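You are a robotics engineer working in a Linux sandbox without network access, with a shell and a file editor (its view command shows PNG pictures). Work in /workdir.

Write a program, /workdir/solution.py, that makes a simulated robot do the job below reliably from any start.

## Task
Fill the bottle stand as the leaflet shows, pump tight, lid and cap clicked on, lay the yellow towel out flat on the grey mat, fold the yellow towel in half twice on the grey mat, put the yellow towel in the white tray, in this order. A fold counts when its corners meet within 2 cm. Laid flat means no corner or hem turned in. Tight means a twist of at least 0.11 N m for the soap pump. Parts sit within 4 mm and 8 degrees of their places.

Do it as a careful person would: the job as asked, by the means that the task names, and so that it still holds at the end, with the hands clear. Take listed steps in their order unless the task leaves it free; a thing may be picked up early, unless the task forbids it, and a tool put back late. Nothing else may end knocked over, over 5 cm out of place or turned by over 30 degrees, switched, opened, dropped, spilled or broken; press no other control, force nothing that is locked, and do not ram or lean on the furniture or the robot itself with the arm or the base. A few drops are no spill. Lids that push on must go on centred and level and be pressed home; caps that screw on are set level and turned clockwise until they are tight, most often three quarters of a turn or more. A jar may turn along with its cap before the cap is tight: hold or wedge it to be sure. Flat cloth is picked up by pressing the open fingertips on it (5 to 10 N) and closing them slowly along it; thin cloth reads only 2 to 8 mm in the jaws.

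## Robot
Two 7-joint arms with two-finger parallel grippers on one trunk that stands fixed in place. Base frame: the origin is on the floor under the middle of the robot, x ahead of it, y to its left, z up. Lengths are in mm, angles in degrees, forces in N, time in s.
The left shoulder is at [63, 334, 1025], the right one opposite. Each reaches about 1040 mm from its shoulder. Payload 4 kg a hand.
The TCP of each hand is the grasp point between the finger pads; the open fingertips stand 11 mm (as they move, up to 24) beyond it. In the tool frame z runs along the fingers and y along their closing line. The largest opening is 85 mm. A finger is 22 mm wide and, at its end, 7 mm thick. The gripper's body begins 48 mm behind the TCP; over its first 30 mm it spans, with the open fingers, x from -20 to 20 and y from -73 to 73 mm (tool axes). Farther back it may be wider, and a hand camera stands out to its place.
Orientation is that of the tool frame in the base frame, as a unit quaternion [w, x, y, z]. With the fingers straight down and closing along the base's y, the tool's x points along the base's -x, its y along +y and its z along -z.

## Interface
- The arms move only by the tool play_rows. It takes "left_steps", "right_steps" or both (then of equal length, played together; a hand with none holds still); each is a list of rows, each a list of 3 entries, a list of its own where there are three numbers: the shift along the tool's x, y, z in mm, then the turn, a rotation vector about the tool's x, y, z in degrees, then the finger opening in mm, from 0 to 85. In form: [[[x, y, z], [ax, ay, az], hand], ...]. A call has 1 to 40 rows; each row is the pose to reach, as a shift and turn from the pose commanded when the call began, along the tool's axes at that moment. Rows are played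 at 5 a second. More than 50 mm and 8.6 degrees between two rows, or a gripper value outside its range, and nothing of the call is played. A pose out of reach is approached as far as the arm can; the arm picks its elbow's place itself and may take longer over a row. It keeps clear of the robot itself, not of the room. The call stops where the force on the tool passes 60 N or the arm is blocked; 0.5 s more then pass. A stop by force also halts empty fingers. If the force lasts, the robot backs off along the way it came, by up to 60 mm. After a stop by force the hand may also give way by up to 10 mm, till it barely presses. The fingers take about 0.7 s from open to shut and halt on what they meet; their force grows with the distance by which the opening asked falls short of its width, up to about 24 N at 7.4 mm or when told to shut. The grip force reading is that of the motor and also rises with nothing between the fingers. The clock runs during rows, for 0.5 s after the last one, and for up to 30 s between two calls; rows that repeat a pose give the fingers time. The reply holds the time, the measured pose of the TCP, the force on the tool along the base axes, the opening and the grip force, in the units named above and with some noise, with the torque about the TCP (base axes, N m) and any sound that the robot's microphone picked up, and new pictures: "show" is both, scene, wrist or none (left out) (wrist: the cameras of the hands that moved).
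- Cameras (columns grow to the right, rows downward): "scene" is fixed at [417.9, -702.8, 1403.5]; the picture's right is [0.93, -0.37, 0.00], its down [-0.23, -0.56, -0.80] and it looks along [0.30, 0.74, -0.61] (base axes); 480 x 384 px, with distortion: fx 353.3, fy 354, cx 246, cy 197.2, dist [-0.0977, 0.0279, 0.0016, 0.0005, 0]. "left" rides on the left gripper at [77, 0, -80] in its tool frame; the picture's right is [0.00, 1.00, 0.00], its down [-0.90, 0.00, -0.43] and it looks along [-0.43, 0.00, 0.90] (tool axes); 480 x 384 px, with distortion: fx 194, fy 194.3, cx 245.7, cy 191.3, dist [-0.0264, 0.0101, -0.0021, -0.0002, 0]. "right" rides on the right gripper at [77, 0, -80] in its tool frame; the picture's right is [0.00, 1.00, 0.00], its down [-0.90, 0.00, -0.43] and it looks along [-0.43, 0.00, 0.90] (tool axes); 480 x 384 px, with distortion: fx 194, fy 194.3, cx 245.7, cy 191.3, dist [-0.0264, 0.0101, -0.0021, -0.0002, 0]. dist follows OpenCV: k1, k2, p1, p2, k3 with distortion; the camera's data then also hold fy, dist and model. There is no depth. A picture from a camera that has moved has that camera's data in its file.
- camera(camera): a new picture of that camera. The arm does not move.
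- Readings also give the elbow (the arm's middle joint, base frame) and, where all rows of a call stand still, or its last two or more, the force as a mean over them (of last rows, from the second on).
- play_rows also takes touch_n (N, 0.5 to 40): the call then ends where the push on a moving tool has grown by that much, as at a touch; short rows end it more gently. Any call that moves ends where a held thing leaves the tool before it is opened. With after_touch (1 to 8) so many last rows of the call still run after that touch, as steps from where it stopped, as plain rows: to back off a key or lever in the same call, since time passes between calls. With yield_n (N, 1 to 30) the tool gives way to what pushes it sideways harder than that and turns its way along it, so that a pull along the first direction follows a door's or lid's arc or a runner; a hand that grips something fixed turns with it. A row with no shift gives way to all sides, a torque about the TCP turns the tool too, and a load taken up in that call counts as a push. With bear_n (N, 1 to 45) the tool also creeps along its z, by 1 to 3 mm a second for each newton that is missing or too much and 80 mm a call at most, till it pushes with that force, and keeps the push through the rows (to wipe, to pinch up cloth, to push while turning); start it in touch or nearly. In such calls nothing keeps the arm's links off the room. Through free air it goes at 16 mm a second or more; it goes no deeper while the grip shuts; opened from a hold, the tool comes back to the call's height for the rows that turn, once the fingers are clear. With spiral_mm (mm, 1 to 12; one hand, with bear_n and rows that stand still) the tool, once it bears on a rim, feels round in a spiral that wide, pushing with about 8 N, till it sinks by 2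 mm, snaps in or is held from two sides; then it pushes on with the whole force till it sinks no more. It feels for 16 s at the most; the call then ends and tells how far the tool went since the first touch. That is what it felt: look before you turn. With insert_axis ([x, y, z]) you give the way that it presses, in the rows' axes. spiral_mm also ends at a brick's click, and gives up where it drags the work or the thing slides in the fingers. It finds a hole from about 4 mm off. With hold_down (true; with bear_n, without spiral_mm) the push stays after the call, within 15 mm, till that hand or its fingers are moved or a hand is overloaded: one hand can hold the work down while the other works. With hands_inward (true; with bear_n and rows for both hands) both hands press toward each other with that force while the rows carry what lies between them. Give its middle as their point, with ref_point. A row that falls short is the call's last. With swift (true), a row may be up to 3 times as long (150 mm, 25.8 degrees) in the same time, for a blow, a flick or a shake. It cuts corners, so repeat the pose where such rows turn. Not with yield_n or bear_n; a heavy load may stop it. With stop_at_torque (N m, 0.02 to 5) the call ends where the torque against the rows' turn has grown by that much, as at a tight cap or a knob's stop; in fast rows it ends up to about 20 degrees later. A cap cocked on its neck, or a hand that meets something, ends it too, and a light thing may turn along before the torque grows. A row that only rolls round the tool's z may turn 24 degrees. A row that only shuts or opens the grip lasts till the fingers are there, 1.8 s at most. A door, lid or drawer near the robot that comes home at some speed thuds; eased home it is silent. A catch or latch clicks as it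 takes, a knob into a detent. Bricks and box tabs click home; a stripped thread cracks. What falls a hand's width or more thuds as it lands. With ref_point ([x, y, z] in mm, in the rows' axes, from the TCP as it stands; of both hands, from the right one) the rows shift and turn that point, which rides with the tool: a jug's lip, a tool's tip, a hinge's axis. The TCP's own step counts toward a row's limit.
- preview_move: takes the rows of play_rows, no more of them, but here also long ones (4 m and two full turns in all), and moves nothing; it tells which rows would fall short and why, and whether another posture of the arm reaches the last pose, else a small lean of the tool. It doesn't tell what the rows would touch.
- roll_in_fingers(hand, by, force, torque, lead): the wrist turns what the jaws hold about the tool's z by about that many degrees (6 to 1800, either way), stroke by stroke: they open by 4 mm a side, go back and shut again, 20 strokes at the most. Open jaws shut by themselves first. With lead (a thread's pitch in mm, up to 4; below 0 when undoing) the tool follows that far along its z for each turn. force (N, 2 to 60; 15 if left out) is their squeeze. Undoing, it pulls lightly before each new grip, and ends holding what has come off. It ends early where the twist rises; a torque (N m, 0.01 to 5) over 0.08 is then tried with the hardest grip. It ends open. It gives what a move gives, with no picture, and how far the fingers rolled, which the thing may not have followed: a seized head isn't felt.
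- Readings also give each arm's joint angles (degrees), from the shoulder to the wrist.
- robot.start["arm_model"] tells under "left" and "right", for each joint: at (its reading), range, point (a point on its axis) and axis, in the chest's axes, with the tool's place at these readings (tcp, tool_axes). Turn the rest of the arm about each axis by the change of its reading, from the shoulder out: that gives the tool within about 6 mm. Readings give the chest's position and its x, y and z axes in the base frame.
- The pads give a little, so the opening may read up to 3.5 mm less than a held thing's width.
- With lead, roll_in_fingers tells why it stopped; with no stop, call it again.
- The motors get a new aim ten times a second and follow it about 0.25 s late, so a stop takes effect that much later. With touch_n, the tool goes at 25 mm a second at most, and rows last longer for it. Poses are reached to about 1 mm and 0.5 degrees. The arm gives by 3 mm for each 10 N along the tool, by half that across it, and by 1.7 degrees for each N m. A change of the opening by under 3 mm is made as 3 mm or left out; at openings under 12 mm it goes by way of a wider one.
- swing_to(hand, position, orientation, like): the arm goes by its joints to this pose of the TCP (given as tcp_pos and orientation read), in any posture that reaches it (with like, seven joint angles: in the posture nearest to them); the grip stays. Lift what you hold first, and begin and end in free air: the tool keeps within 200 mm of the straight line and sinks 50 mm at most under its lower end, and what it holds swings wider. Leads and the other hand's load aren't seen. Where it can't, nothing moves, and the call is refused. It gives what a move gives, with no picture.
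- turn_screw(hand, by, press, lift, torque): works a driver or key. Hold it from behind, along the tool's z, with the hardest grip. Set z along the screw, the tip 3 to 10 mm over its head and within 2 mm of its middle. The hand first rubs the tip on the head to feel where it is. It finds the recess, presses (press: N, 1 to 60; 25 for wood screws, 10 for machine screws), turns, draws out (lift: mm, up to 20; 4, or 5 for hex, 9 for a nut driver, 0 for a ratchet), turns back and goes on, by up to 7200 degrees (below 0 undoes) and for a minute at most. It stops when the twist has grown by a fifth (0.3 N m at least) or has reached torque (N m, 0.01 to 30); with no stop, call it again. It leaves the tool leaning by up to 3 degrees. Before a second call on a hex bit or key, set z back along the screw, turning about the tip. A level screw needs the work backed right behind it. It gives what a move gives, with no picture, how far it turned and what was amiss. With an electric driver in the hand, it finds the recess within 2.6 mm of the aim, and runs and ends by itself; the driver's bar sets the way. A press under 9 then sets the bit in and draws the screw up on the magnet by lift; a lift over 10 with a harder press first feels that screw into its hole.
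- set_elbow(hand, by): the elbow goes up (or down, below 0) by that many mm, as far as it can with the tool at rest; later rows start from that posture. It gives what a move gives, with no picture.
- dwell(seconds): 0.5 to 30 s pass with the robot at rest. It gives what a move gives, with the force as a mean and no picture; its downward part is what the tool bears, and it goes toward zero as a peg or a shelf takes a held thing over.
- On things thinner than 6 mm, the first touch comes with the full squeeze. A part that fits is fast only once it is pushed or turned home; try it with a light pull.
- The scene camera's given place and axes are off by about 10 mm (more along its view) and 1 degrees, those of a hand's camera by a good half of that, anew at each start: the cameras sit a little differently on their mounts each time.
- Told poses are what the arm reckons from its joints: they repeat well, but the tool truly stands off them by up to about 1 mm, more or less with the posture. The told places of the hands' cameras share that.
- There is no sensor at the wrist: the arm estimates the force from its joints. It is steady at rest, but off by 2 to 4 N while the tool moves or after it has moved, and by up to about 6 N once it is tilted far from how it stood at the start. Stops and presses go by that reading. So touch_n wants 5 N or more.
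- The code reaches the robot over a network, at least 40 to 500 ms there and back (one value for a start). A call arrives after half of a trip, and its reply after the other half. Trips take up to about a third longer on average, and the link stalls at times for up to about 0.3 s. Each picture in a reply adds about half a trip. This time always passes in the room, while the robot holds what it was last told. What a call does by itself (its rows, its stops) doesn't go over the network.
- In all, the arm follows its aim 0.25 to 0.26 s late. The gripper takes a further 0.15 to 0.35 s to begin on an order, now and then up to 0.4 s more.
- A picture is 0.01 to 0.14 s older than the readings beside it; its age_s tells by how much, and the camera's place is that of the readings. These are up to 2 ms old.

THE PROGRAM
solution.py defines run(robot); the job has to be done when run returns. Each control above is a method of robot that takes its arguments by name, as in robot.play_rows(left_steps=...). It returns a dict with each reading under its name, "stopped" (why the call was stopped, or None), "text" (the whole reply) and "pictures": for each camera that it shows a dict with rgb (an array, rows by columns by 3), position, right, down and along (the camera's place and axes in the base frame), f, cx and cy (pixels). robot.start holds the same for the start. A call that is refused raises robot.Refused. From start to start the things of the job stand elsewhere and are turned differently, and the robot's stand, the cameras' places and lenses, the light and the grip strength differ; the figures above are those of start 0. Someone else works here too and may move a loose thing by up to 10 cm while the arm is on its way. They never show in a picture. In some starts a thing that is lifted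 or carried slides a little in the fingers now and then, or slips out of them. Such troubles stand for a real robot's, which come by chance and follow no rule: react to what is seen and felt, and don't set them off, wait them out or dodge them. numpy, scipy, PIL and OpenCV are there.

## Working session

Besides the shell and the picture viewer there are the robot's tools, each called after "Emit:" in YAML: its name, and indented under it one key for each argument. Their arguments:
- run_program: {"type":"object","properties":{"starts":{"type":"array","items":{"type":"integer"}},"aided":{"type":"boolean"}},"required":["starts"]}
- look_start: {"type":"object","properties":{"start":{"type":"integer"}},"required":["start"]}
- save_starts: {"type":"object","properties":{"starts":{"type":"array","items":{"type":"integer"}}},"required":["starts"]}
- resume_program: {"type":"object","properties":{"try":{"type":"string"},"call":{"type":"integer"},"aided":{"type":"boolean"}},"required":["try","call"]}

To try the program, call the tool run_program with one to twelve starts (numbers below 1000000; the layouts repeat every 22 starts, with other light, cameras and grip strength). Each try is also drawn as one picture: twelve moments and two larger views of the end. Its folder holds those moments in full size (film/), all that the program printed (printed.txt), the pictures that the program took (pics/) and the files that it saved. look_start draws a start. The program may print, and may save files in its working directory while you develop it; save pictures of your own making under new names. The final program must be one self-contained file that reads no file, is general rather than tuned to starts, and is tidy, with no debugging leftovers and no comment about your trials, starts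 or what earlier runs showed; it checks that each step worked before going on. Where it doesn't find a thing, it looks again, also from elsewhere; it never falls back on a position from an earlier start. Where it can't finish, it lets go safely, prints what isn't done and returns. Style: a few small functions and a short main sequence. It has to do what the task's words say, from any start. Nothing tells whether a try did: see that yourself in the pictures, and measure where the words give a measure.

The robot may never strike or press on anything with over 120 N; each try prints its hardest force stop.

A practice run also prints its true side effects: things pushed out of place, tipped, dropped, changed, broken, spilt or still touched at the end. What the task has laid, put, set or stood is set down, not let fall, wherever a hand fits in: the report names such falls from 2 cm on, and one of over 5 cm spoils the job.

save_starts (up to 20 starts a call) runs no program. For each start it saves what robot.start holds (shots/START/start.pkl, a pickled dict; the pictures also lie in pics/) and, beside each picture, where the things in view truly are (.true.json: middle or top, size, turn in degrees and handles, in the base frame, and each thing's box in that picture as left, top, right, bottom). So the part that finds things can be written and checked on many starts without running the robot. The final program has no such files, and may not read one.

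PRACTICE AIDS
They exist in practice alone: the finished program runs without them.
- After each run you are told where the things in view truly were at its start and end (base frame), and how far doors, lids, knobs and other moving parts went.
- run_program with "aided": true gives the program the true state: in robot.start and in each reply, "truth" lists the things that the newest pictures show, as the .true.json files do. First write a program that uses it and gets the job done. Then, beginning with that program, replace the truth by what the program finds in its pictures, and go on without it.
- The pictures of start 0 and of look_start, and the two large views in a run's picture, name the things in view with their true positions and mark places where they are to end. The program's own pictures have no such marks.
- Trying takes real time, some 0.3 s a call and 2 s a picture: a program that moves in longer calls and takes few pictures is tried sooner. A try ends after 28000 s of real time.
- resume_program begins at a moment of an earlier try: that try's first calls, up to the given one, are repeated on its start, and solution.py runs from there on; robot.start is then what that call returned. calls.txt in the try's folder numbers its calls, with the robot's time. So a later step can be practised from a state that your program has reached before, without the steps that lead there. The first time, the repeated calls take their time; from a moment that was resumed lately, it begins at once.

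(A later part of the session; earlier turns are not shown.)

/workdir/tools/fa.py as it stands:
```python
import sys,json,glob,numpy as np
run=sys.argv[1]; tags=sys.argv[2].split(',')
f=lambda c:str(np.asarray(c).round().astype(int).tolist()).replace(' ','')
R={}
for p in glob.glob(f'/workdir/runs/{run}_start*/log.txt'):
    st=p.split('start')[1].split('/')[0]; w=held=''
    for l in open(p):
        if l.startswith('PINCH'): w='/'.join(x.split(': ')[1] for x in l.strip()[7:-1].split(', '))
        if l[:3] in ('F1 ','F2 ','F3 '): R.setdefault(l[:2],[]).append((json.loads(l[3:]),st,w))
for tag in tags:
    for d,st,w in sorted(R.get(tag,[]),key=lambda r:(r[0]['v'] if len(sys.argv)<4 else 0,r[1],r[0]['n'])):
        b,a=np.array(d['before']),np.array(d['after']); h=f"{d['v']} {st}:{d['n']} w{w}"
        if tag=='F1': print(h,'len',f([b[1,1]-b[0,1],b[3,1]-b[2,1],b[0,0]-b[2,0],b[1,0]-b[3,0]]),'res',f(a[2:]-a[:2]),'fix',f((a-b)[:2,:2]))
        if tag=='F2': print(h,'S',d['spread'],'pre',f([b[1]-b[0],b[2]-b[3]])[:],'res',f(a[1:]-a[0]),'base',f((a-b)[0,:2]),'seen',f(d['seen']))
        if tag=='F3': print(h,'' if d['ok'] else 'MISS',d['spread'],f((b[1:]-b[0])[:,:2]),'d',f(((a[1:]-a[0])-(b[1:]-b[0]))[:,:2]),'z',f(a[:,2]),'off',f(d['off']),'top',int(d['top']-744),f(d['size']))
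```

```bash
cd /workdir; python3 tools/fa.py 029 F2 | cut -c1-110; python3 tools/fa.py 029 F3 | cut -c1-140; for s in 3 10 13 18 21 5 8 16 25 32 35 54; do echo -n "$s: "; grep -E "^(SHUT|PINCH|TROUBLE)" runs/029_start$s/log.txt | awk '/SHUT/{a=$2"/"$3"/"$4} /PINCH/{ if (NF==3) printf "%s>%s ", a, $3} /TROUBLE/{printf "T "}'; echo; done
```

```text
A 13:92 w8.4 S 179 pre [[-3,10,12],[2,10,15]] res [[-2,11,6],[-12,15,13],[-174,45,0]] base [0,0] seen [[-4,3],
A 25:92 w8.7 S 18 pre [[-5,-6,23],[3,-1,15]] res [[-2,-1,7],[0,11,8],[-14,11,21]] base [-3,-1] seen [[-12,17],
A 5:108 w5.9 S 78 pre [[4,-2,11],[8,14,11]] res [[4,-1,7],[-1,0,25],[-73,15,14]] base [0,1] seen [[-4,9],[2,-1
A 54:92 w8.9 S 41 pre [[-5,12,10],[6,1,14]] res [[-4,12,6],[-4,35,2],[-22,35,12]] base [1,-3] seen [[-10,19],[
B 18:111 w8.4 S 20 pre [[0,0,12],[7,0,15]] res [[-1,4,7],[0,2,13],[-20,5,22]] base [1,0] seen [[-12,3],[0,-145
B 3:92 w7.7 S 22 pre [[-3,-2,19],[4,-2,14]] res [[-3,1,7],[0,8,12],[-20,10,22]] base [1,0] seen [[7,17],[-24,-
B 32:91 w7.6 S 41 pre [[-10,12,13],[3,3,18]] res [[-6,12,8],[-15,28,0],[-31,28,15]] base [3,-3] seen [[-17,14]
B 8:109 w8.0 S 23 pre [[2,2,13],[11,4,10]] res [[3,3,7],[-9,2,13],[-20,0,18]] base [4,-1] seen [[1,0],[-7,-156
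C 10:91 w7.9 S 32 pre [[-5,13,6],[2,0,14]] res [[-6,13,5],[-5,25,11],[-21,24,18]] base [-1,-1] seen [[-16,12],
C 16:110 w7.7 S 18 pre [[3,-2,18],[10,4,15]] res [[4,1,5],[16,10,9],[2,4,18]] base [-5,0] seen [[-13,10],[-1,-
C 21:94 w8.2 S 20 pre [[-4,5,7],[-3,-2,7]] res [[-4,5,5],[-1,2,14],[-20,4,19]] base [0,0] seen [[8,1],[-6,-156
C 35:92 w8.0 S 16 pre [[-4,-4,19],[5,1,15]] res [[-3,-1,6],[-1,7,9],[-16,6,18]] base [2,-1] seen [[-12,15],[-4
P 10:125 w12.8  [31, 48] [[-6,13],[-2,26],[-20,23]] d [[-21,11],[-12,10],[-11,15]] z [3,3,4,11] off [-9,-5] top 37 [115,156,144,143]
P 16:155 w14.3  [34, 40] [[23,0],[34,8],[29,11]] d [[-15,-1],[-19,-3],[10,0]] z [3,3,3,14] off [-4,8] top 39 [143,159,160,151]
P 25:140 w11.2  [28, 42] [[-9,3],[-1,21],[-17,22]] d [[7,14],[13,17],[14,20]] z [3,6,3,14] off [-2,16] top 39 [152,151,155,156]
P 3:126 w13.6  [22, 15] [[-4,1],[-2,8],[-21,8]] d [[-2,1],[9,-1],[15,6]] z [3,9,3,21] off [-6,5] top 44 [124,141,131,145]
P 32:125 w4.4 MISS [41, 42] [[-5,12],[-17,30],[-33,25]] d [[0,2],[2,3],[5,6]] z [3,9,3,14] off [134,293] top 35 [158,161,149,157]
P 35:126 w13.6  [16, 29] [[-2,-1],[-1,8],[-15,8]] d [[-5,10],[8,21],[9,21]] z [3,5,12,23] off [-13,6] top 40 [141,140,129,137]
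P 54:126 w12.9  [39, 62] [[-4,10],[-2,36],[-20,34]] d [[-29,8],[-26,14],[-24,10]] z [5,5,3,10] off [-11,-4] top 39 [122,149,143,165]
P 8:153 w16.0  [38, 43] [[1,21],[25,29],[12,33]] d [[3,10],[-33,9],[-37,2]] z [4,3,7,15] off [-8,4] top 44 [175,187,176,175]
Q 10:138 w8.4 MISS [48, 38] [[-27,24],[-14,36],[-31,38]] d [[1,-4],[6,-7],[9,-6]] z [3,3,3,11] off [-65,-292] top 35 [133,150,138,151]
Q 18:140 w12.8  [22, 21] [[4,2],[4,1],[-18,6]] d [[10,4],[10,5],[11,5]] z [3,19,25,38] off [-4,3] top 39 [133,147,136,140]
Q 21:128 w9.4  [20, 72] [[-4,5],[1,3],[-20,4]] d [[28,57],[29,63],[31,63]] z [3,3,8,16] off [-5,15] top 36 [145,143,157,148]
Q 25:154 w11.5  [42, 39] [[-2,17],[12,38],[-3,42]] d [[-21,-5],[-18,-9],[-14,-6]] z [9,13,9,30] off [-7,-17] top 37 [121,158,138,138]
Q 3:140 w13.6  [15, 38] [[-6,2],[7,7],[-6,14]] d [[16,23],[21,18],[22,17]] z [3,6,4,24] off [-3,-9] top 39 [152,152,153,148]
Q 32:140 w4.4 MISS [42, 42] [[-5,14],[-15,33],[-28,31]] d [[1,-3],[0,-1],[0,2]] z [3,10,3,14] off [131,301] top 34 [154,162,152,156]
Q 35:140 w14.8  [29, 33] [[-7,9],[7,29],[-6,29]] d [[3,10],[2,0],[5,5]] z [3,9,6,23] off [4,-6] top 42 [152,147,158,147]
R 10:152 w14.1  [38, 61] [[-26,20],[-8,29],[-22,32]] d [[54,6],[60,4],[58,6]] z [3,7,4,15] off [3,5] top 35 [142,158,161,153]
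R 16:141 w13.3  [17, 34] [[4,0],[13,12],[-1,6]] d [[19,0],[21,-4],[30,5]] z [3,5,3,25] off [-4,5] top 37 [132,146,135,141]
R 18:153 w16.1  [21, 42] [[14,6],[14,6],[-7,11]] d [[-4,0],[20,-3],[48,-1]] z [3,3,3,39] off [-6,-1] top 47 [148,150,159,145]
R 25:126 w14.0  [20, 28] [[-2,-1],[-3,14],[-17,12]] d [[-7,4],[2,7],[0,10]] z [3,8,8,16] off [-8,-9] top 35 [129,149,136,147]
R 3:154 w13.6  [38, 41] [[10,25],[28,25],[16,31]] d [[-1,2],[0,2],[-1,8]] z [7,3,3,22] off [-7,6] top 44 [127,136,134,143]
R 32:155 w8.0 MISS [42, 43] [[-4,11],[-15,32],[-28,33]] d [[4,2],[3,2],[1,0]] z [3,7,3,10] off [126,315] top 34 [147,155,157,165]
R 35:154 w12.4  [33, 38] [[-4,19],[9,29],[-1,34]] d [[-15,-1],[-12,0],[-16,0]] z [3,6,3,13] off [-12,-4] top 37 [123,141,144,143]
R 8:139 w13.2  [23, 38] [[-2,4],[-11,4],[-23,4]] d [[3,17],[36,25],[35,29]] z [3,4,24,29] off [-1,-17] top 46 [135,137,126,139]
nxA 10:101 w7.9  [32, 31] [[-5,13],[-4,25],[-20,26]] d [[-4,-1],[-2,0],[-1,-3]] z [3,6,9,18] off [-39,6] top 42 [147,155,159,154]
nxA 16:118 w7.7  [18, 19] [[4,1],[16,10],[2,4]] d [[-1,0],[-1,3],[0,5]] z [3,7,8,19] off [-16,4] top 39 [159,158,151,157]
nxA 18:119 w8.4  [20, 20] [[-1,4],[0,1],[-20,5]] d [[4,-2],[4,1],[4,1]] z [3,10,16,25] off [-28,6] top 37 [150,150,156,144]
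nxA 21:102 w8.2  [20, 21] [[-4,5],[-1,2],[-20,4]] d [[0,0],[2,4],[-1,2]] z [3,7,15,23] off [-26,4] top 30 [157,149,144,158]
nxA 25:102 w8.7  [18, 19] [[-2,-1],[0,11],[-14,11]] d [[1,1],[-2,5],[0,3]] z [3,9,13,22] off [-28,4] top 38 [151,160,152,152]
nxA 3:102 w7.7  [22, 22] [[-3,1],[0,8],[-20,10]] d [[-1,0],[-1,3],[0,0]] z [3,11,16,24] off [-29,4] top 37 [160,145,147,162]
nxA 32:100 w7.6  [41, 41] [[-6,12],[-14,29],[-30,29]] d [[1,0],[0,3],[0,0]] z [3,9,3,17] off [0,0] top 36 [141,163,156,157]
nxA 35:102 w8.0  [16, 15] [[-3,-2],[-1,7],[-15,6]] d [[1,1],[1,2],[2,2]] z [3,9,15,20] off [-43,4] top 38 [142,152,157,152]
nxA 54:102 w8.9  [41, 41] [[-4,12],[-4,36],[-21,35]] d [[-5,-3],[-8,-1],[-7,-4]] z [3,7,4,12] off [-34,6] top 39 [149,164,156,159]
nxA 8:117 w8.0  [23, 23] [[3,3],[-9,2],[-20,-1]] d [[-5,-1],[-3,2],[-3,2]] z [3,12,15,21] off [-33,5] top 33 [148,156,149,167]
nyA 10:111 w7.9  [31, 31] [[-7,14],[-1,25],[-17,27]] d [[3,-1],[2,0],[-1,-1]] z [3,5,8,17] off [4,-22] top 42 [147,155,161,152]
nyA 16:127 w7.7  [19, 17] [[3,1],[16,11],[3,9]] d [[1,-1],[-1,-1],[-3,-3]] z [3,8,10,19] off [7,-21] top 39 [157,148,156,157]
nyA 18:127 w8.4  [20, 22] [[3,2],[5,2],[-15,8]] d [[1,-1],[0,-2],[-1,1]] z [3,10,16,26] off [4,-28] top 37 [160,148,152,144]
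nyA 21:110 w8.2  [21, 20] [[-3,5],[1,6],[-20,8]] d [[0,0],[1,-2],[2,-1]] z [3,7,16,23] off [2,-24] top 29 [156,159,147,149]
nyA 25:112 w8.7  [19, 20] [[-1,0],[1,16],[-12,16]] d [[-2,0],[-2,-1],[-4,-2]] z [3,9,11,17] off [6,-16] top 38 [150,155,155,154]
nyA 3:112 w7.7  [22, 22] [[-4,2],[0,11],[-19,12]] d [[0,-2],[-1,-3],[-2,-4]] z [3,10,16,19] off [6,-17] top 38 [147,155,146,154]
nyA 32:110 w7.6  [41, 41] [[-5,12],[-14,32],[-30,29]] d [[1,1],[2,0],[1,0]] z [3,9,3,17] off [2,-23] top 36 [140,158,153,157]
nyA 35:112 w8.0  [15, 16] [[-2,0],[2,9],[-11,10]] d [[0,-1],[-2,-1],[-2,0]] z [3,9,15,20] off [7,-18] top 38 [149,150,154,153]
nyA 54:112 w8.9  [41, 39] [[-7,10],[-5,36],[-21,36]] d [[4,0],[5,0],[3,-1]] z [3,6,3,11] off [3,-19] top 39 [149,162,157,158]
nyA 8:125 w8.0  [23, 23] [[-2,2],[-11,5],[-23,3]] d [[-1,1],[-1,-1],[0,-1]] z [3,11,15,20] off [6,-16] top 33 [146,160,146,158]
3: 2.12/-0.2/3.8>3.8} 5.16/30.55/8.4>7.7} 9.45/-30.05/14.0>13.6} 9.42/-30.37/14.0>13.6} 8.81/-30.05/13.6>13.6} 
10: 1.53/0.29/4.0>4.0} 4.67/30.15/8.4>7.9} 9.59/-29.8/15.6>12.8} 11.97/-29.67/8.4>8.4} T 9.21/-30.28/14.3>14.1} 
13: 5.67/-0.15/4.3>4.1} 4.79/30.26/8.4>8.4} 
18: 4.06/-0.22/3.6>3.6} 5.79/21.19/8.8>8.4} 10.68/29.3/13.2>12.8} 9.77/30.43/16.3>16.1} 
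21: 0.12/0.01/4.7>3.9} 9.33/20.95/5.1>5.1} T 8.89/12.95/8.6>8.2} 10.52/30.44/10.1>9.4} 
5: 2.13/-0.23/4.3>4.3} 8.23/-30.01/6.8>5.9} 
8: 2.69/-0.07/3.2>3.2} 9.01/-26.92/8.4>8.0} 11.37/30.3/15.3>13.2} 14.48/30.09/16.4>16.0} 
16: 0.32/-0.36/3.8>3.8} 4.95/29.78/8.0>7.7} 11.2/-29.98/13.6>13.3} 12.28/-30.61/14.7>14.3} 
25: 1.18/-0.22/3.9>3.9} 4.87/29.69/9.2>8.7} 9.42/-30.23/14.3>14.0} 12.66/-30.18/11.2>11.2} 11.22/-30.65/11.5>11.5} 
32: 3.0/0.22/4.0>4.0} 4.57/30.14/8.4>7.6} 14.6/-30.02/5.1>4.4} T 19.78/-30.07/4.4>4.4} T 16.25/-30.28/8.0>8.0} T 
35: 5.64/-0.09/4.0>4.0} 4.7/29.85/8.8>8.0} 9.16/-30.13/13.6>13.6} 7.15/-30.39/15.6>14.8} 9.41/-30.23/12.8>12.4} 
54: 3.34/0.29/4.3>4.0} 5.4/29.84/9.6>8.9} 12.61/-30.06/12.9>12.9} 
```

```bash
cd /workdir; grep -hE "^(PHASE|F3 .*\"v\": \"[PQR]\")" runs/029_start3/log.txt runs/029_start16/log.txt runs/029_start10/log.txt runs/029_start35/log.txt | cut -c1-420; cat tools/zoom.py
```

```text
PHASE pinched 83
PHASE carried 85
PHASE opened 87
PHASE pinched 118
PHASE carried 120
F3 {"n": 126, "t": 263.7, "v": "P", "ok": true, "spread": [22, 15], "before": [[0, 0, 3], [-4, 1, 10], [-2, 8, 16], [-21, 8, 19]], "pinched": [[-33, -19, 3], [-36, -18, 9], [-24, -13, 7], [-46, 6, 63]], "off": [-6.0, 5.0], "there": true, "top": 788.0, "size": [124.0, 141.0, 131.0, 145.0], "quad": [[708.0, -311.0, 757.0], [568.0, -325.0, 757.0], [562.0, -194.0, 757.0], [707.0, -188.0, 757.0]], "order_": [1, 0, 3, 2], 
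PHASE pinched 131
PHASE carried 133
F3 {"n": 140, "t": 295.5, "v": "Q", "ok": true, "spread": [15, 38], "before": [[0, 0, 3], [-6, 2, 9], [7, 7, 3], [-6, 14, 21]], "pinched": [[-39, -1, 3], [-35, 5, 26], [-28, 6, 17], [-28, 20, 56]], "off": [-3.0, -9.0], "there": false, "top": 783.0, "size": [152.0, 152.0, 153.0, 148.0], "quad": [[772.0, -11.0, 757.0], [620.0, -17.0, 757.0], [613.0, 136.0, 757.0], [762.0, 141.0, 757.0]], "order_": [1, 0, 3, 2], "pics":
PHASE pinched 146
PHASE carried 148
F3 {"n": 154, "t": 327.2, "v": "R", "ok": true, "spread": [38, 41], "before": [[0, 0, 3], [10, 25, 6], [28, 25, 4], [16, 31, 24]], "pinched": [[-24, -2, 22], [-22, 23, 20], [-21, 24, 16], [0, 36, 49]], "off": [-7.0, 6.0], "there": true, "top": 788.0, "size": [127.0, 136.0, 134.0, 143.0], "quad": [[700.0, -324.0, 757.0], [564.0, -317.0, 757.0], [567.0, -184.0, 757.0], [708.0, -197.0, 757.0]], "order_": [1, 0, 3, 2], "
PHASE pinched 100
PHASE carried 102
PHASE opened 104
PHASE pinched 133
PHASE carried 135
F3 {"n": 141, "t": 315.3, "v": "R", "ok": true, "spread": [17, 34], "before": [[0, 0, 3], [4, 0, 8], [13, 12, 10], [-1, 6, 19]], "pinched": [[-40, -2, 13], [-36, -5, 20], [-25, 5, 15], [-23, 7, 62]], "off": [-4.0, 5.0], "there": true, "top": 781.0, "size": [132.0, 146.0, 135.0, 141.0], "quad": [[705.0, -324.0, 758.0], [561.0, -345.0, 758.0], [541.0, -211.0, 758.0], [681.0, -195.0, 758.0]], "order_": [1, 0, 3, 2], "pi
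PHASE pinched 146
PHASE carried 148
F3 {"n": 155, "t": 347.6, "v": "P", "ok": true, "spread": [34, 40], "before": [[0, 0, 3], [23, 0, 5], [34, 8, 3], [29, 11, 25]], "pinched": [[-22, -6, 12], [-15, -7, 12], [2, -5, 3], [3, 4, 30]], "off": [-4.0, 8.0], "there": false, "top": 783.0, "size": [143.0, 159.0, 160.0, 151.0], "quad": [[771.0, 13.0, 758.0], [612.0, -6.0, 758.0], [619.0, 153.0, 758.0], [771.0, 156.0, 758.0]], "order_": [1, 0, 3, 2], "pics": [], 
PHASE pinched 82
PHASE carried 84
PHASE opened 86
PHASE pinched 117
PHASE carried 119
F3 {"n": 125, "t": 273.9, "v": "P", "ok": true, "spread": [31, 48], "before": [[0, 0, 3], [-6, 13, 5], [-2, 26, 8], [-20, 23, 17]], "pinched": [[-26, -15, 3], [-29, -2, 16], [-18, 9, 18], [-40, 23, 58]], "off": [-9.0, -5.0], "there": true, "top": 781.0, "size": [115.0, 156.0, 144.0, 143.0], "quad": [[713.0, -291.0, 757.0], [560.0, -315.0, 757.0], [558.0, -171.0, 757.0], [701.0, -177.0, 757.0]], "order_": [1, 0, 3, 2]
PHASE pinched 130
PHASE carried 131
PHASE opened 133
F3 {"n": 138, "t": 294.3, "v": "Q", "ok": false, "spread": [48, 38], "before": [[0, 0, 3], [-27, 24, 3], [-14, 36, 4], [-31, 38, 11]], "pinched": [[-46, 1, 3], [-70, 24, 5], [-49, 24, 3], [-60, 36, 27]], "off": [-65.0, -292.0], "there": true, "top": 779.0, "size": [133.0, 150.0, 138.0, 151.0], "quad": [[709.0, -269.0, 757.0], [562.0, -297.0, 757.0], [545.0, -160.0, 757.0], [694.0, -137.0, 757.0]], "order_": [1, 0, 3,
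PHASE pinched 143
PHASE carried 145
F3 {"n": 152, "t": 326.5, "v": "R", "ok": true, "spread": [38, 61], "before": [[0, 0, 3], [-26, 20, 3], [-8, 29, 3], [-22, 32, 11]], "pinched": [[-65, -5, 3], [-51, 21, 36], [-38, 27, 26], [-52, 38, 52]], "off": [3.0, 5.0], "there": false, "top": 779.0, "size": [142.0, 158.0, 161.0, 153.0], "quad": [[779.0, 11.0, 757.0], [622.0, -8.0, 757.0], [616.0, 152.0, 757.0], [769.0, 153.0, 757.0]], "order_": [1, 0, 3, 2], "pic
PHASE pinched 83
PHASE carried 85
PHASE opened 87
PHASE pinched 118
PHASE carried 120
F3 {"n": 126, "t": 268.8, "v": "P", "ok": true, "spread": [16, 29], "before": [[0, 0, 3], [-2, -1, 9], [-1, 8, 15], [-15, 8, 20]], "pinched": [[-21, -26, 3], [-27, -14, 12], [-16, -3, 19], [-34, 7, 54]], "off": [-13.0, 6.0], "there": true, "top": 784.0, "size": [141.0, 140.0, 129.0, 137.0], "quad": [[693.0, -289.0, 757.0], [556.0, -318.0, 757.0], [549.0, -190.0, 757.0], [680.0, -149.0, 757.0]], "order_": [1, 0, 3, 2]
PHASE pinched 131
PHASE carried 133
F3 {"n": 140, "t": 300.8, "v": "Q", "ok": true, "spread": [29, 33], "before": [[0, 0, 3], [-7, 9, 5], [7, 29, 12], [-6, 29, 23]], "pinched": [[-18, -8, 12], [-14, 5, 18], [-3, 17, 15], [-15, 24, 37]], "off": [4.0, -6.0], "there": false, "top": 786.0, "size": [152.0, 147.0, 158.0, 147.0], "quad": [[787.0, 0.0, 757.0], [642.0, -23.0, 757.0], [617.0, 133.0, 757.0], [763.0, 150.0, 757.0]], "order_": [1, 0, 3, 2], "pics":
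PHASE pinched 146
PHASE carried 148
F3 {"n": 154, "t": 332.6, "v": "R", "ok": true, "spread": [33, 38], "before": [[0, 0, 3], [-4, 19, 9], [9, 29, 6], [-1, 34, 23]], "pinched": [[-43, 1, 13], [-44, 19, 20], [-38, 28, 13], [-24, 39, 54]], "off": [-12.0, -4.0], "there": true, "top": 781.0, "size": [123.0, 141.0, 144.0, 143.0], "quad": [[693.0, -307.0, 757.0], [552.0, -322.0, 757.0], [552.0, -179.0, 757.0], [695.0, -183.0, 757.0]], "order_": [1, 0, 3, 2],
import sys,pickle,cv2,numpy as np
# zoom.py out cols half size RUN start:pic ...   crops round the towel's true centre
out,cols,half,size,run=sys.argv[1],int(sys.argv[2]),float(sys.argv[3]),int(sys.argv[4]),sys.argv[5]
import glob
tiles=[]
for a in sys.argv[6:]:
    s,n=a.split(':'); f=glob.glob(f'runs/{run}_start{s}/v/{int(n):03d}_*.pkl')[0]
    d=pickle.load(open(f,'rb')); p=d['pic']; t=[t for t in d['truth'] if 'towel' in t['name']]
    c=np.array(t[0]['centre'] if t else (715,90,750.)); A=np.array([p[k] for k in ('right','down','along')])
    l=A@(c-np.array(p['position'])); px=np.array([p['cx'],p['cy']])+p['f']*l[:2]/l[2]; h=half/l[2]*p['f']
    M=np.array([[size/2/h,0,size/2-px[0]*size/2/h],[0,size/2/h,size*0.375-px[1]*size/2/h]])
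    im=cv2.warpAffine(np.ascontiguousarray(p['rgb'][...,::-1]),M,(size,size*3//4),flags=cv2.INTER_CUBIC)
    cv2.putText(im,a,(4,14),0,0.5,(0,0,255),1); tiles.append(im)
while len(tiles)%cols: tiles.append(np.zeros_like(tiles[0]))
cv2.imwrite(out,np.vstack([np.hstack(tiles[i:i+cols]) for i in range(0,len(tiles),cols)]))
```

```bash
cd /workdir; python3 tools/zoom.py viz/a.png 4 150 400 029 3:114 3:118 3:120 3:126 35:114 35:118 35:120 35:126 16:129 16:133 16:135 16:141 2>&1 | tail -1; ls runs/029_start3/v | tr '\n' ' '
```

```text
IndexError: list index out of range
004_right.pkl 006_right.pkl 008_right.pkl 010_right.pkl 012_right.pkl 018_left.pkl 020_left.pkl 022_left.pkl 024_left.pkl 026_left.pkl 033_right.pkl 035_right.pkl 037_right.pkl 039_right.pkl 049_left.pkl 051_left.pkl 053_left.pkl 055_right.pkl 057_left.pkl 059_right.pkl 072_left.pkl 074_left.pkl 076_left.pkl 078_left.pkl 083_left.pkl 085_left.pkl 087_left.pkl 090_left.pkl 092_left.pkl 100_left.pkl 102_left.pkl 110_left.pkl 112_left.pkl 118_right.pkl 120_right.pkl 124_right.pkl 126_right.pkl 131_right.pkl 133_right.pkl 138_left.pkl 140_left.pkl 146_right.pkl 148_right.pkl 152_right.pkl 154_right.pkl 
```

```bash
cd /workdir; python3 tools/zoom.py viz/a.png 4 150 400 029 3:112 3:118 3:120 3:126 35:112 35:118 35:120 35:126 16:127 16:133 16:135 16:141 2>&1 | tail -1
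```

```text
(no output)
```

View /workdir/viz/a.png

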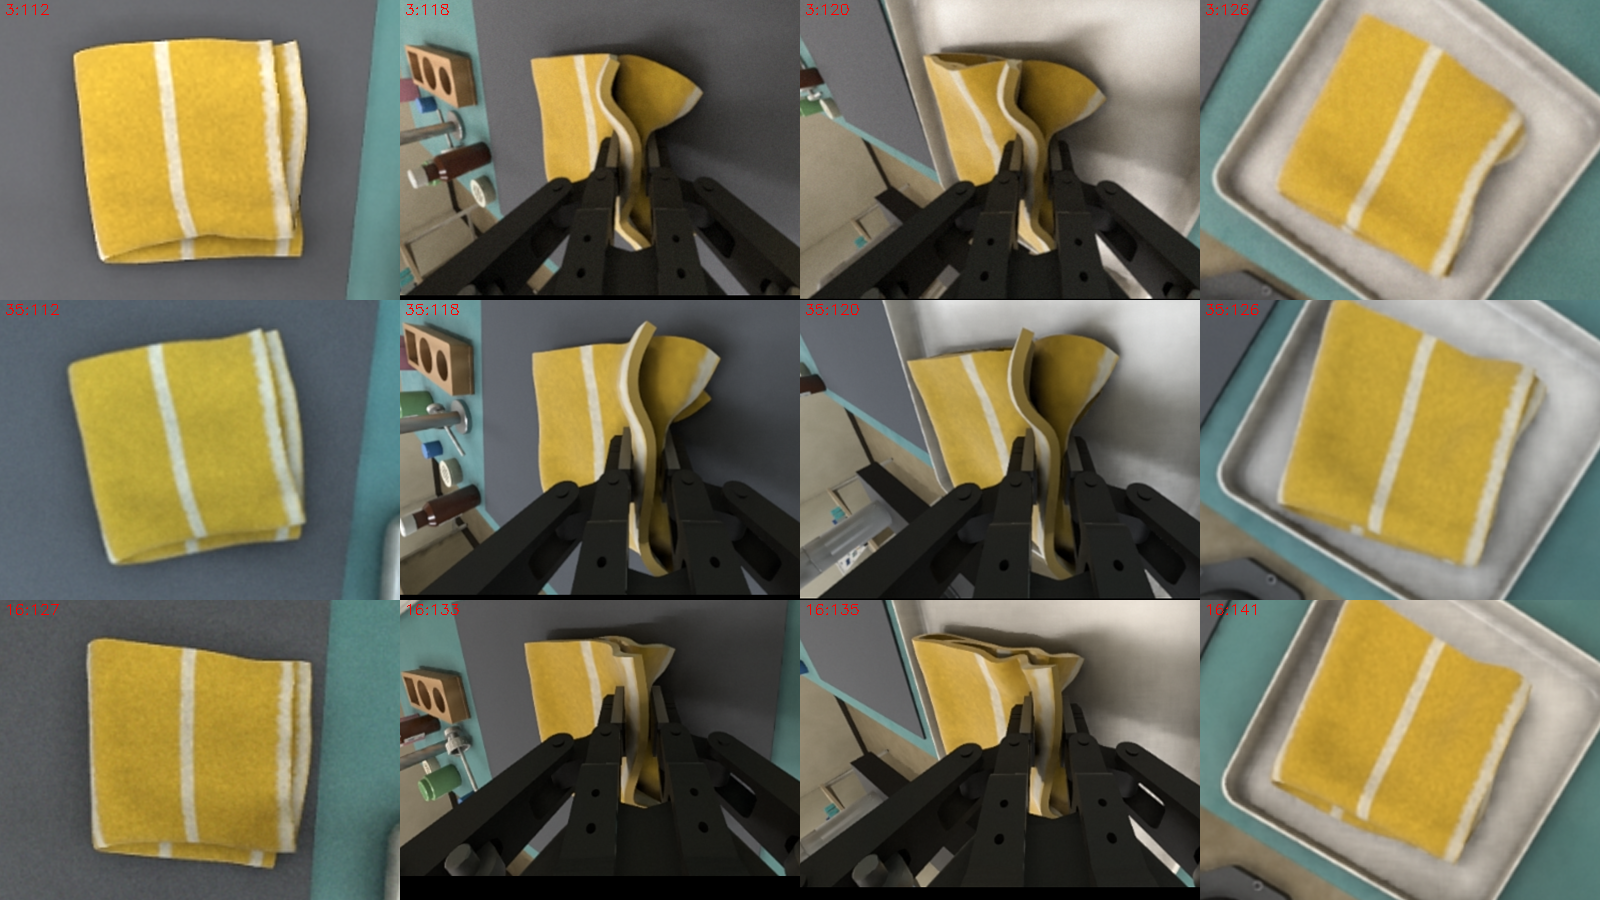

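```bash
cd /workdir; for r in 019 020 021 022 023 024 025; do echo == $r $(ls -d runs/${r}_* | wc -l); python3 tools/fa.py $r F3 2>/dev/null | cut -c1-135; done; grep -n "LIFTS" dev/x1[0-3].py | cut -c1-330
```

```text
== 019 3
== 020 12
== 021 12
== 022 12
as 0:141 w10.8  [21, 55] [[10,-2],[13,-9],[-4,3]] d [[16,-38],[27,-30],[32,-28]] z [3,9,13,23] off [-5,1] top 38 [177,155,161,150]
as 14:148 w15.6 MISS [24, 24] [[8,3],[16,-4],[-1,13]] d [[0,0],[0,0],[0,0]] z [3,15,19,30] off [8,-2] top 51 [155,150,123,161]
as 14:232 w15.6 MISS [24, 24] [[8,3],[16,-4],[-1,13]] d [[0,0],[0,0],[0,0]] z [3,15,19,30] off [8,-2] top 51 [155,150,125,162]
au 14:190 w15.6 MISS [24, 24] [[8,3],[16,-4],[-1,13]] d [[0,0],[0,0],[0,0]] z [3,15,19,30] off [8,-2] top 51 [155,150,125,162]
au 2:142 w8.4  [21, 63] [[0,2],[4,5],[-12,-9]] d [[54,-23],[58,-20],[62,-10]] z [4,4,13,16] off [-11,22] top 40 [171,146,175,163]
au 5:172 w16.0 MISS [47, 47] [[1,7],[1,11],[-28,38]] d [[0,0],[0,0],[-1,0]] z [3,8,13,4] off [-8,-6] top 46 [147,140,171,169]
au 8:169 w9.2  [25, 113] [[-12,16],[-7,17],[-19,17]] d [[9,0],[117,-5],[121,3]] z [2,4,10,7] off [-22,-36] top 52 [206,223,164,196]
bs 14:160 w15.6 MISS [24, 24] [[8,3],[16,-4],[-1,13]] d [[0,0],[0,0],[0,0]] z [3,15,19,30] off [8,-2] top 51 [154,150,125,162]
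bs 3:123 w11.5  [18, 209] [[6,-3],[7,-10],[-9,0]] d [[4,-1],[196,-44],[195,-35]] z [3,13,9,15] off [-15,-43] top 34 [259,209,187,188]
bs 5:192 w16.0 MISS [47, 47] [[1,7],[1,11],[-28,38]] d [[0,0],[0,0],[0,0]] z [3,8,13,4] off [-8,-6] top 46 [149,143,169,167]
bu 13:106 w13.5  [10, 31] [[9,1],[3,8],[-1,0]] d [[-2,11],[16,15],[22,23]] z [3,15,14,24] off [-2,25] top 51 [135,143,159,164]
bu 14:202 w15.6 MISS [24, 24] [[8,3],[16,-4],[-1,13]] d [[0,0],[0,0],[0,0]] z [3,15,19,30] off [8,-2] top 51 [154,149,124,162]
cs 14:172 w15.6 MISS [24, 24] [[8,3],[16,-4],[-1,13]] d [[0,0],[0,0],[0,0]] z [3,15,19,30] off [8,-2] top 51 [155,150,123,161]
cs 16:142 w13.3  [18, 14] [[5,-2],[14,-12],[-3,-12]] d [[-3,3],[-4,1],[4,8]] z [5,16,16,22] off [-11,8] top 30 [162,151,152,145]
cs 5:164 w16.0  [33, 47] [[1,6],[3,10],[-24,24]] d [[0,1],[-2,1],[-4,14]] z [3,8,13,4] off [-8,-6] top 46 [155,143,164,166]
cu 14:130 w15.6 MISS [24, 24] [[8,3],[16,-4],[-1,13]] d [[0,0],[0,0],[0,0]] z [3,15,19,30] off [8,-2] top 51 [154,149,124,161]
cu 14:214 w15.6 MISS [24, 24] [[8,3],[16,-4],[-1,13]] d [[0,0],[0,0],[0,0]] z [3,15,19,30] off [8,-2] top 51 [155,149,124,161]
ds 14:196 w15.6 MISS [24, 24] [[8,3],[16,-4],[-1,13]] d [[0,0],[0,0],[0,0]] z [3,15,19,30] off [8,-2] top 51 [155,150,124,161]
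ds 16:172 w12.9  [45, 67] [[11,44],[24,32],[13,37]] d [[34,-15],[39,-8],[38,-12]] z [3,6,24,35] off [4,11] top 50 [140,138,138,160]
ds 8:124 w7.1  [13, 11] [[3,3],[6,-3],[-7,-6]] d [[-2,3],[0,12],[4,16]] z [3,8,23,30] off [2,11] top 55 [146,130,142,164]
du 14:154 w15.6 MISS [24, 24] [[8,3],[16,-4],[-1,13]] d [[0,0],[0,0],[0,0]] z [3,15,19,30] off [8,-2] top 51 [154,150,123,160]
du 5:147 w16.4 MISS [33, 33] [[2,6],[5,9],[-18,28]] d [[-1,0],[-2,1],[-6,-4]] z [3,9,14,13] off [-3,13] top 47 [145,142,158,154]
du 7:151 w7.5  [15, 116] [[2,9],[8,6],[-7,8]] d [[113,-29],[106,-13],[117,-6]] z [3,6,11,14] off [-16,5] top 43 [229,159,197,169]
es 13:121 w25.7  [31, 58] [[7,12],[19,23],[21,23]] d [[1,12],[28,11],[25,7]] z [17,26,36,45] off [2,4] top 58 [122,155,159,162]
es 14:124 w15.6  [15, 24] [[2,1],[13,-9],[1,-9]] d [[6,2],[3,5],[-2,22]] z [3,15,19,30] off [8,-2] top 51 [151,150,129,159]
es 14:208 w15.6 MISS [24, 24] [[8,3],[16,-4],[-1,13]] d [[0,0],[0,0],[0,0]] z [3,15,19,30] off [8,-2] top 51 [155,150,124,162]
es 5:178 w16.0 MISS [47, 47] [[1,7],[1,11],[-29,38]] d [[0,0],[0,0],[1,0]] z [3,8,13,4] off [-8,-6] top 46 [149,144,169,166]
eu 14:166 w15.6 MISS [24, 24] [[8,3],[16,-4],[-1,13]] d [[0,0],[0,0],[0,0]] z [3,15,19,30] off [8,-2] top 51 [155,150,124,162]
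eu 8:139 w18.1  [11, 21] [[1,6],[6,9],[-3,10]] d [[-3,13],[-5,10],[-4,10]] z [10,15,27,33] off [6,4] top 65 [137,118,152,160]
fs 14:136 w15.6 MISS [24, 24] [[8,3],[16,-4],[-1,13]] d [[0,0],[0,0],[0,0]] z [3,15,19,30] off [8,-2] top 51 [155,151,124,161]
fs 14:220 w15.6 MISS [24, 24] [[8,3],[16,-4],[-1,13]] d [[0,0],[0,0],[0,0]] z [3,15,19,30] off [8,-2] top 51 [155,150,125,161]
fs 5:141 w16.4  [27, 33] [[1,4],[0,4],[-25,12]] d [[1,2],[5,5],[7,16]] z [3,9,14,13] off [-3,13] top 47 [159,150,156,157]
fs 8:154 w20.0  [21, 25] [[-2,19],[1,19],[-7,20]] d [[-10,-3],[-8,-2],[-12,-3]] z [3,3,12,14] off [1,2] top 55 [138,145,161,152]
fu 14:178 w15.6 MISS [24, 24] [[8,3],[16,-4],[-1,13]] d [[0,0],[0,0],[0,0]] z [3,15,19,30] off [8,-2] top 51 [155,150,124,161]
gs 14:184 w15.6 MISS [24, 24] [[8,3],[16,-4],[-1,13]] d [[0,0],[0,0],[0,0]] z [3,15,19,30] off [8,-2] top 51 [156,150,123,161]
gu 14:142 w15.6 MISS [24, 24] [[8,3],[16,-4],[-1,13]] d [[0,0],[0,0],[0,0]] z [3,15,19,30] off [8,-2] top 51 [155,151,123,160]
gu 14:226 w15.6 MISS [24, 24] [[8,3],[16,-4],[-1,13]] d [[0,0],[0,0],[0,0]] z [3,15,19,30] off [8,-2] top 51 [155,150,125,162]
gu 16:157 w17.8  [14, 45] [[2,1],[10,-11],[1,-4]] d [[9,43],[14,43],[12,41]] z [5,6,15,21] off [11,6] top 43 [158,135,147,156]
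gu 5:184 w16.0 MISS [47, 47] [[1,7],[1,11],[-28,38]] d [[0,0],[0,0],[0,0]] z [3,8,13,4] off [-8,-6] top 46 [148,142,170,168]
== 023 1
== 024 1
== 025 12
C000 10:364 w17.6 MISS [37, 37] [[-24,-6],[-37,7],[-21,27]] d [[4,-9],[0,-14],[-8,-10]] z [5,12,8,23] off [63,309] top 43 [145,158,143,
C000 18:164 w17.6  [27, 26] [[5,-15],[3,-13],[5,12]] d [[0,2],[0,1],[-2,2]] z [3,9,14,19] off [-7,-7] top 35 [146,163,144,152]
C010 13:356 w21.3  [40, 79] [[15,14],[29,28],[19,31]] d [[14,34],[13,40],[11,36]] z [2,3,3,10] off [-12,-14] top 36 [159,165,152,162]
C101 10:133 w17.6  [33, 29] [[12,0],[21,-10],[-4,14]] d [[-2,2],[-13,0],[-8,-3]] z [3,12,17,20] off [0,11] top 37 [161,148,156,145]
C110 8:150 w20.4  [21, 23] [[-2,2],[10,-16],[-5,-13]] d [[3,1],[1,-2],[9,1]] z [4,10,19,20] off [-9,-20] top 42 [145,155,147,159]
F000 13:153 w15.7  [36, 38] [[11,-2],[-13,1],[-25,3]] d [[27,9],[31,8],[43,2]] z [3,5,13,21] off [-1,3] top 46 [103,125,117,128]
F011 7:306 w17.7  [28, 38] [[-9,5],[-13,7],[-28,0]] d [[-4,13],[-6,17],[-5,18]] z [7,6,12,18] off [2,-4] top 35 [136,133,151,153]
F101 10:172 w18.0  [40, 124] [[0,1],[-8,-14],[-40,3]] d [[62,-13],[132,28],[132,25]] z [3,2,6,6] off [7,5] top 52 [135,145,135,162]
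F101 16:135 w17.8  [18, 44] [[8,0],[-1,10],[-9,-6]] d [[23,-13],[44,1],[53,7]] z [7,3,5,23] off [4,4] top 53 [96,146,125,121]
F101 8:187 w20.0  [25, 25] [[7,1],[6,-24],[1,-18]] d [[2,1],[8,3],[0,13]] z [3,10,17,15] off [-3,0] top 40 [133,139,127,129]
c000 13:170 w17.3  [38, 127] [[38,7],[18,9],[18,5]] d [[-10,6],[72,81],[70,84]] z [3,2,3,9] off [-5,9] top 48 [122,144,154,161]
c010 18:119 w12.0  [14, 24] [[13,2],[14,-1],[1,3]] d [[-4,-22],[-7,-17],[6,1]] z [3,5,11,11] off [-2,-8] top 41 [126,128,148,149]
c011 0:342 w10.8 MISS [32, 113] [[10,2],[32,0],[24,-17]] d [[62,46],[68,55],[68,55]] z [3,3,3,10] off [-7,-26] top 49 [193,152,187,125]
c100 10:341 w12.8  [34, 36] [[7,-14],[-22,3],[-24,-6]] d [[-18,-9],[-7,-25],[11,1]] z [6,10,8,19] off [0,-2] top 46 [125,136,159,160]
c110 7:323 w12.5  [38, 118] [[-13,18],[-19,24],[-33,18]] d [[108,53],[107,45],[108,40]] z [2,5,11,15] off [-9,-5] top 36 [154,148,149,1
f010 13:339 w15.7  [29, 40] [[4,15],[10,27],[-5,27]] d [[11,-1],[19,1],[24,4]] z [2,3,3,9] off [-2,-11] top 36 [149,146,147,156]
f100 10:358 w17.6  [36, 37] [[-11,-23],[-29,-22],[-13,-5]] d [[-13,17],[-8,29],[-8,32]] z [5,12,8,23] off [12,-6] top 43 [142,156,156,1
f101 18:146 w15.6 MISS [24, 27] [[9,-20],[7,-18],[7,4]] d [[-4,5],[-4,5],[-2,8]] z [3,9,14,19] off [-3,-5] top 44 [137,156,153,157]
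f101 8:133 w17.6  [26, 21] [[3,3],[3,-15],[-10,-20]] d [[-5,-1],[7,-1],[5,7]] z [4,10,17,20] off [0,7] top 51 [128,118,121,123]
f110 10:116 w12.3  [34, 33] [[10,-1],[11,-9],[-16,13]] d [[2,1],[10,-1],[12,1]] z [3,9,12,23] off [7,-14] top 36 [145,121,144,157]
k000 18:186 w12.8  [26, 40] [[5,-13],[3,-12],[3,14]] d [[-22,-7],[-19,-11],[-5,1]] z [4,7,14,7] off [0,2] top 40 [130,137,137,141]
k010 8:165 w8.8 MISS [23, 25] [[1,3],[11,-18],[4,-12]] d [[6,-2],[-5,-6],[-3,-6]] z [3,11,15,17] off [56,329] top 41 [145,150,148,156]
k101 10:155 w10.3  [29, 40] [[10,2],[8,-10],[-12,11]] d [[-10,-1],[-16,-4],[-28,-8]] z [5,12,15,13] off [15,-2] top 42 [127,113,142,146
k101 7:284 w8.1 MISS [32, 28] [[-3,12],[-15,17],[-32,8]] d [[-6,-7],[2,-10],[4,-8]] z [6,9,14,36] off [212,426] top 41 [158,151,160,153
dev/x12.py:6:LIFTS = {k: {**BASE, **v} for k, v in dict(hang={}, wipe=dict(drag3=50), drag=dict(high=0), deep=dict(d3=50, lean3=8, drag3=50), pin=dict(mode3='pinned', high=0, d3=30),
dev/x13.py:4:LIFTS = dict(a=(20, 20, 45, 85), b=(32, 32, 45, 85), c=(42, 42, 45, 70), d=(20, 20, 135, 85), e=(36, 36, 135, 85), f=(45, 25, 0, 70), g=(25, 45, 90, 70))
dev/x13.py:11:    return name + mode[0], dict(zip(('px', 'py', 'phi', 'open3'), LIFTS[name]), mode3=mode)
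```

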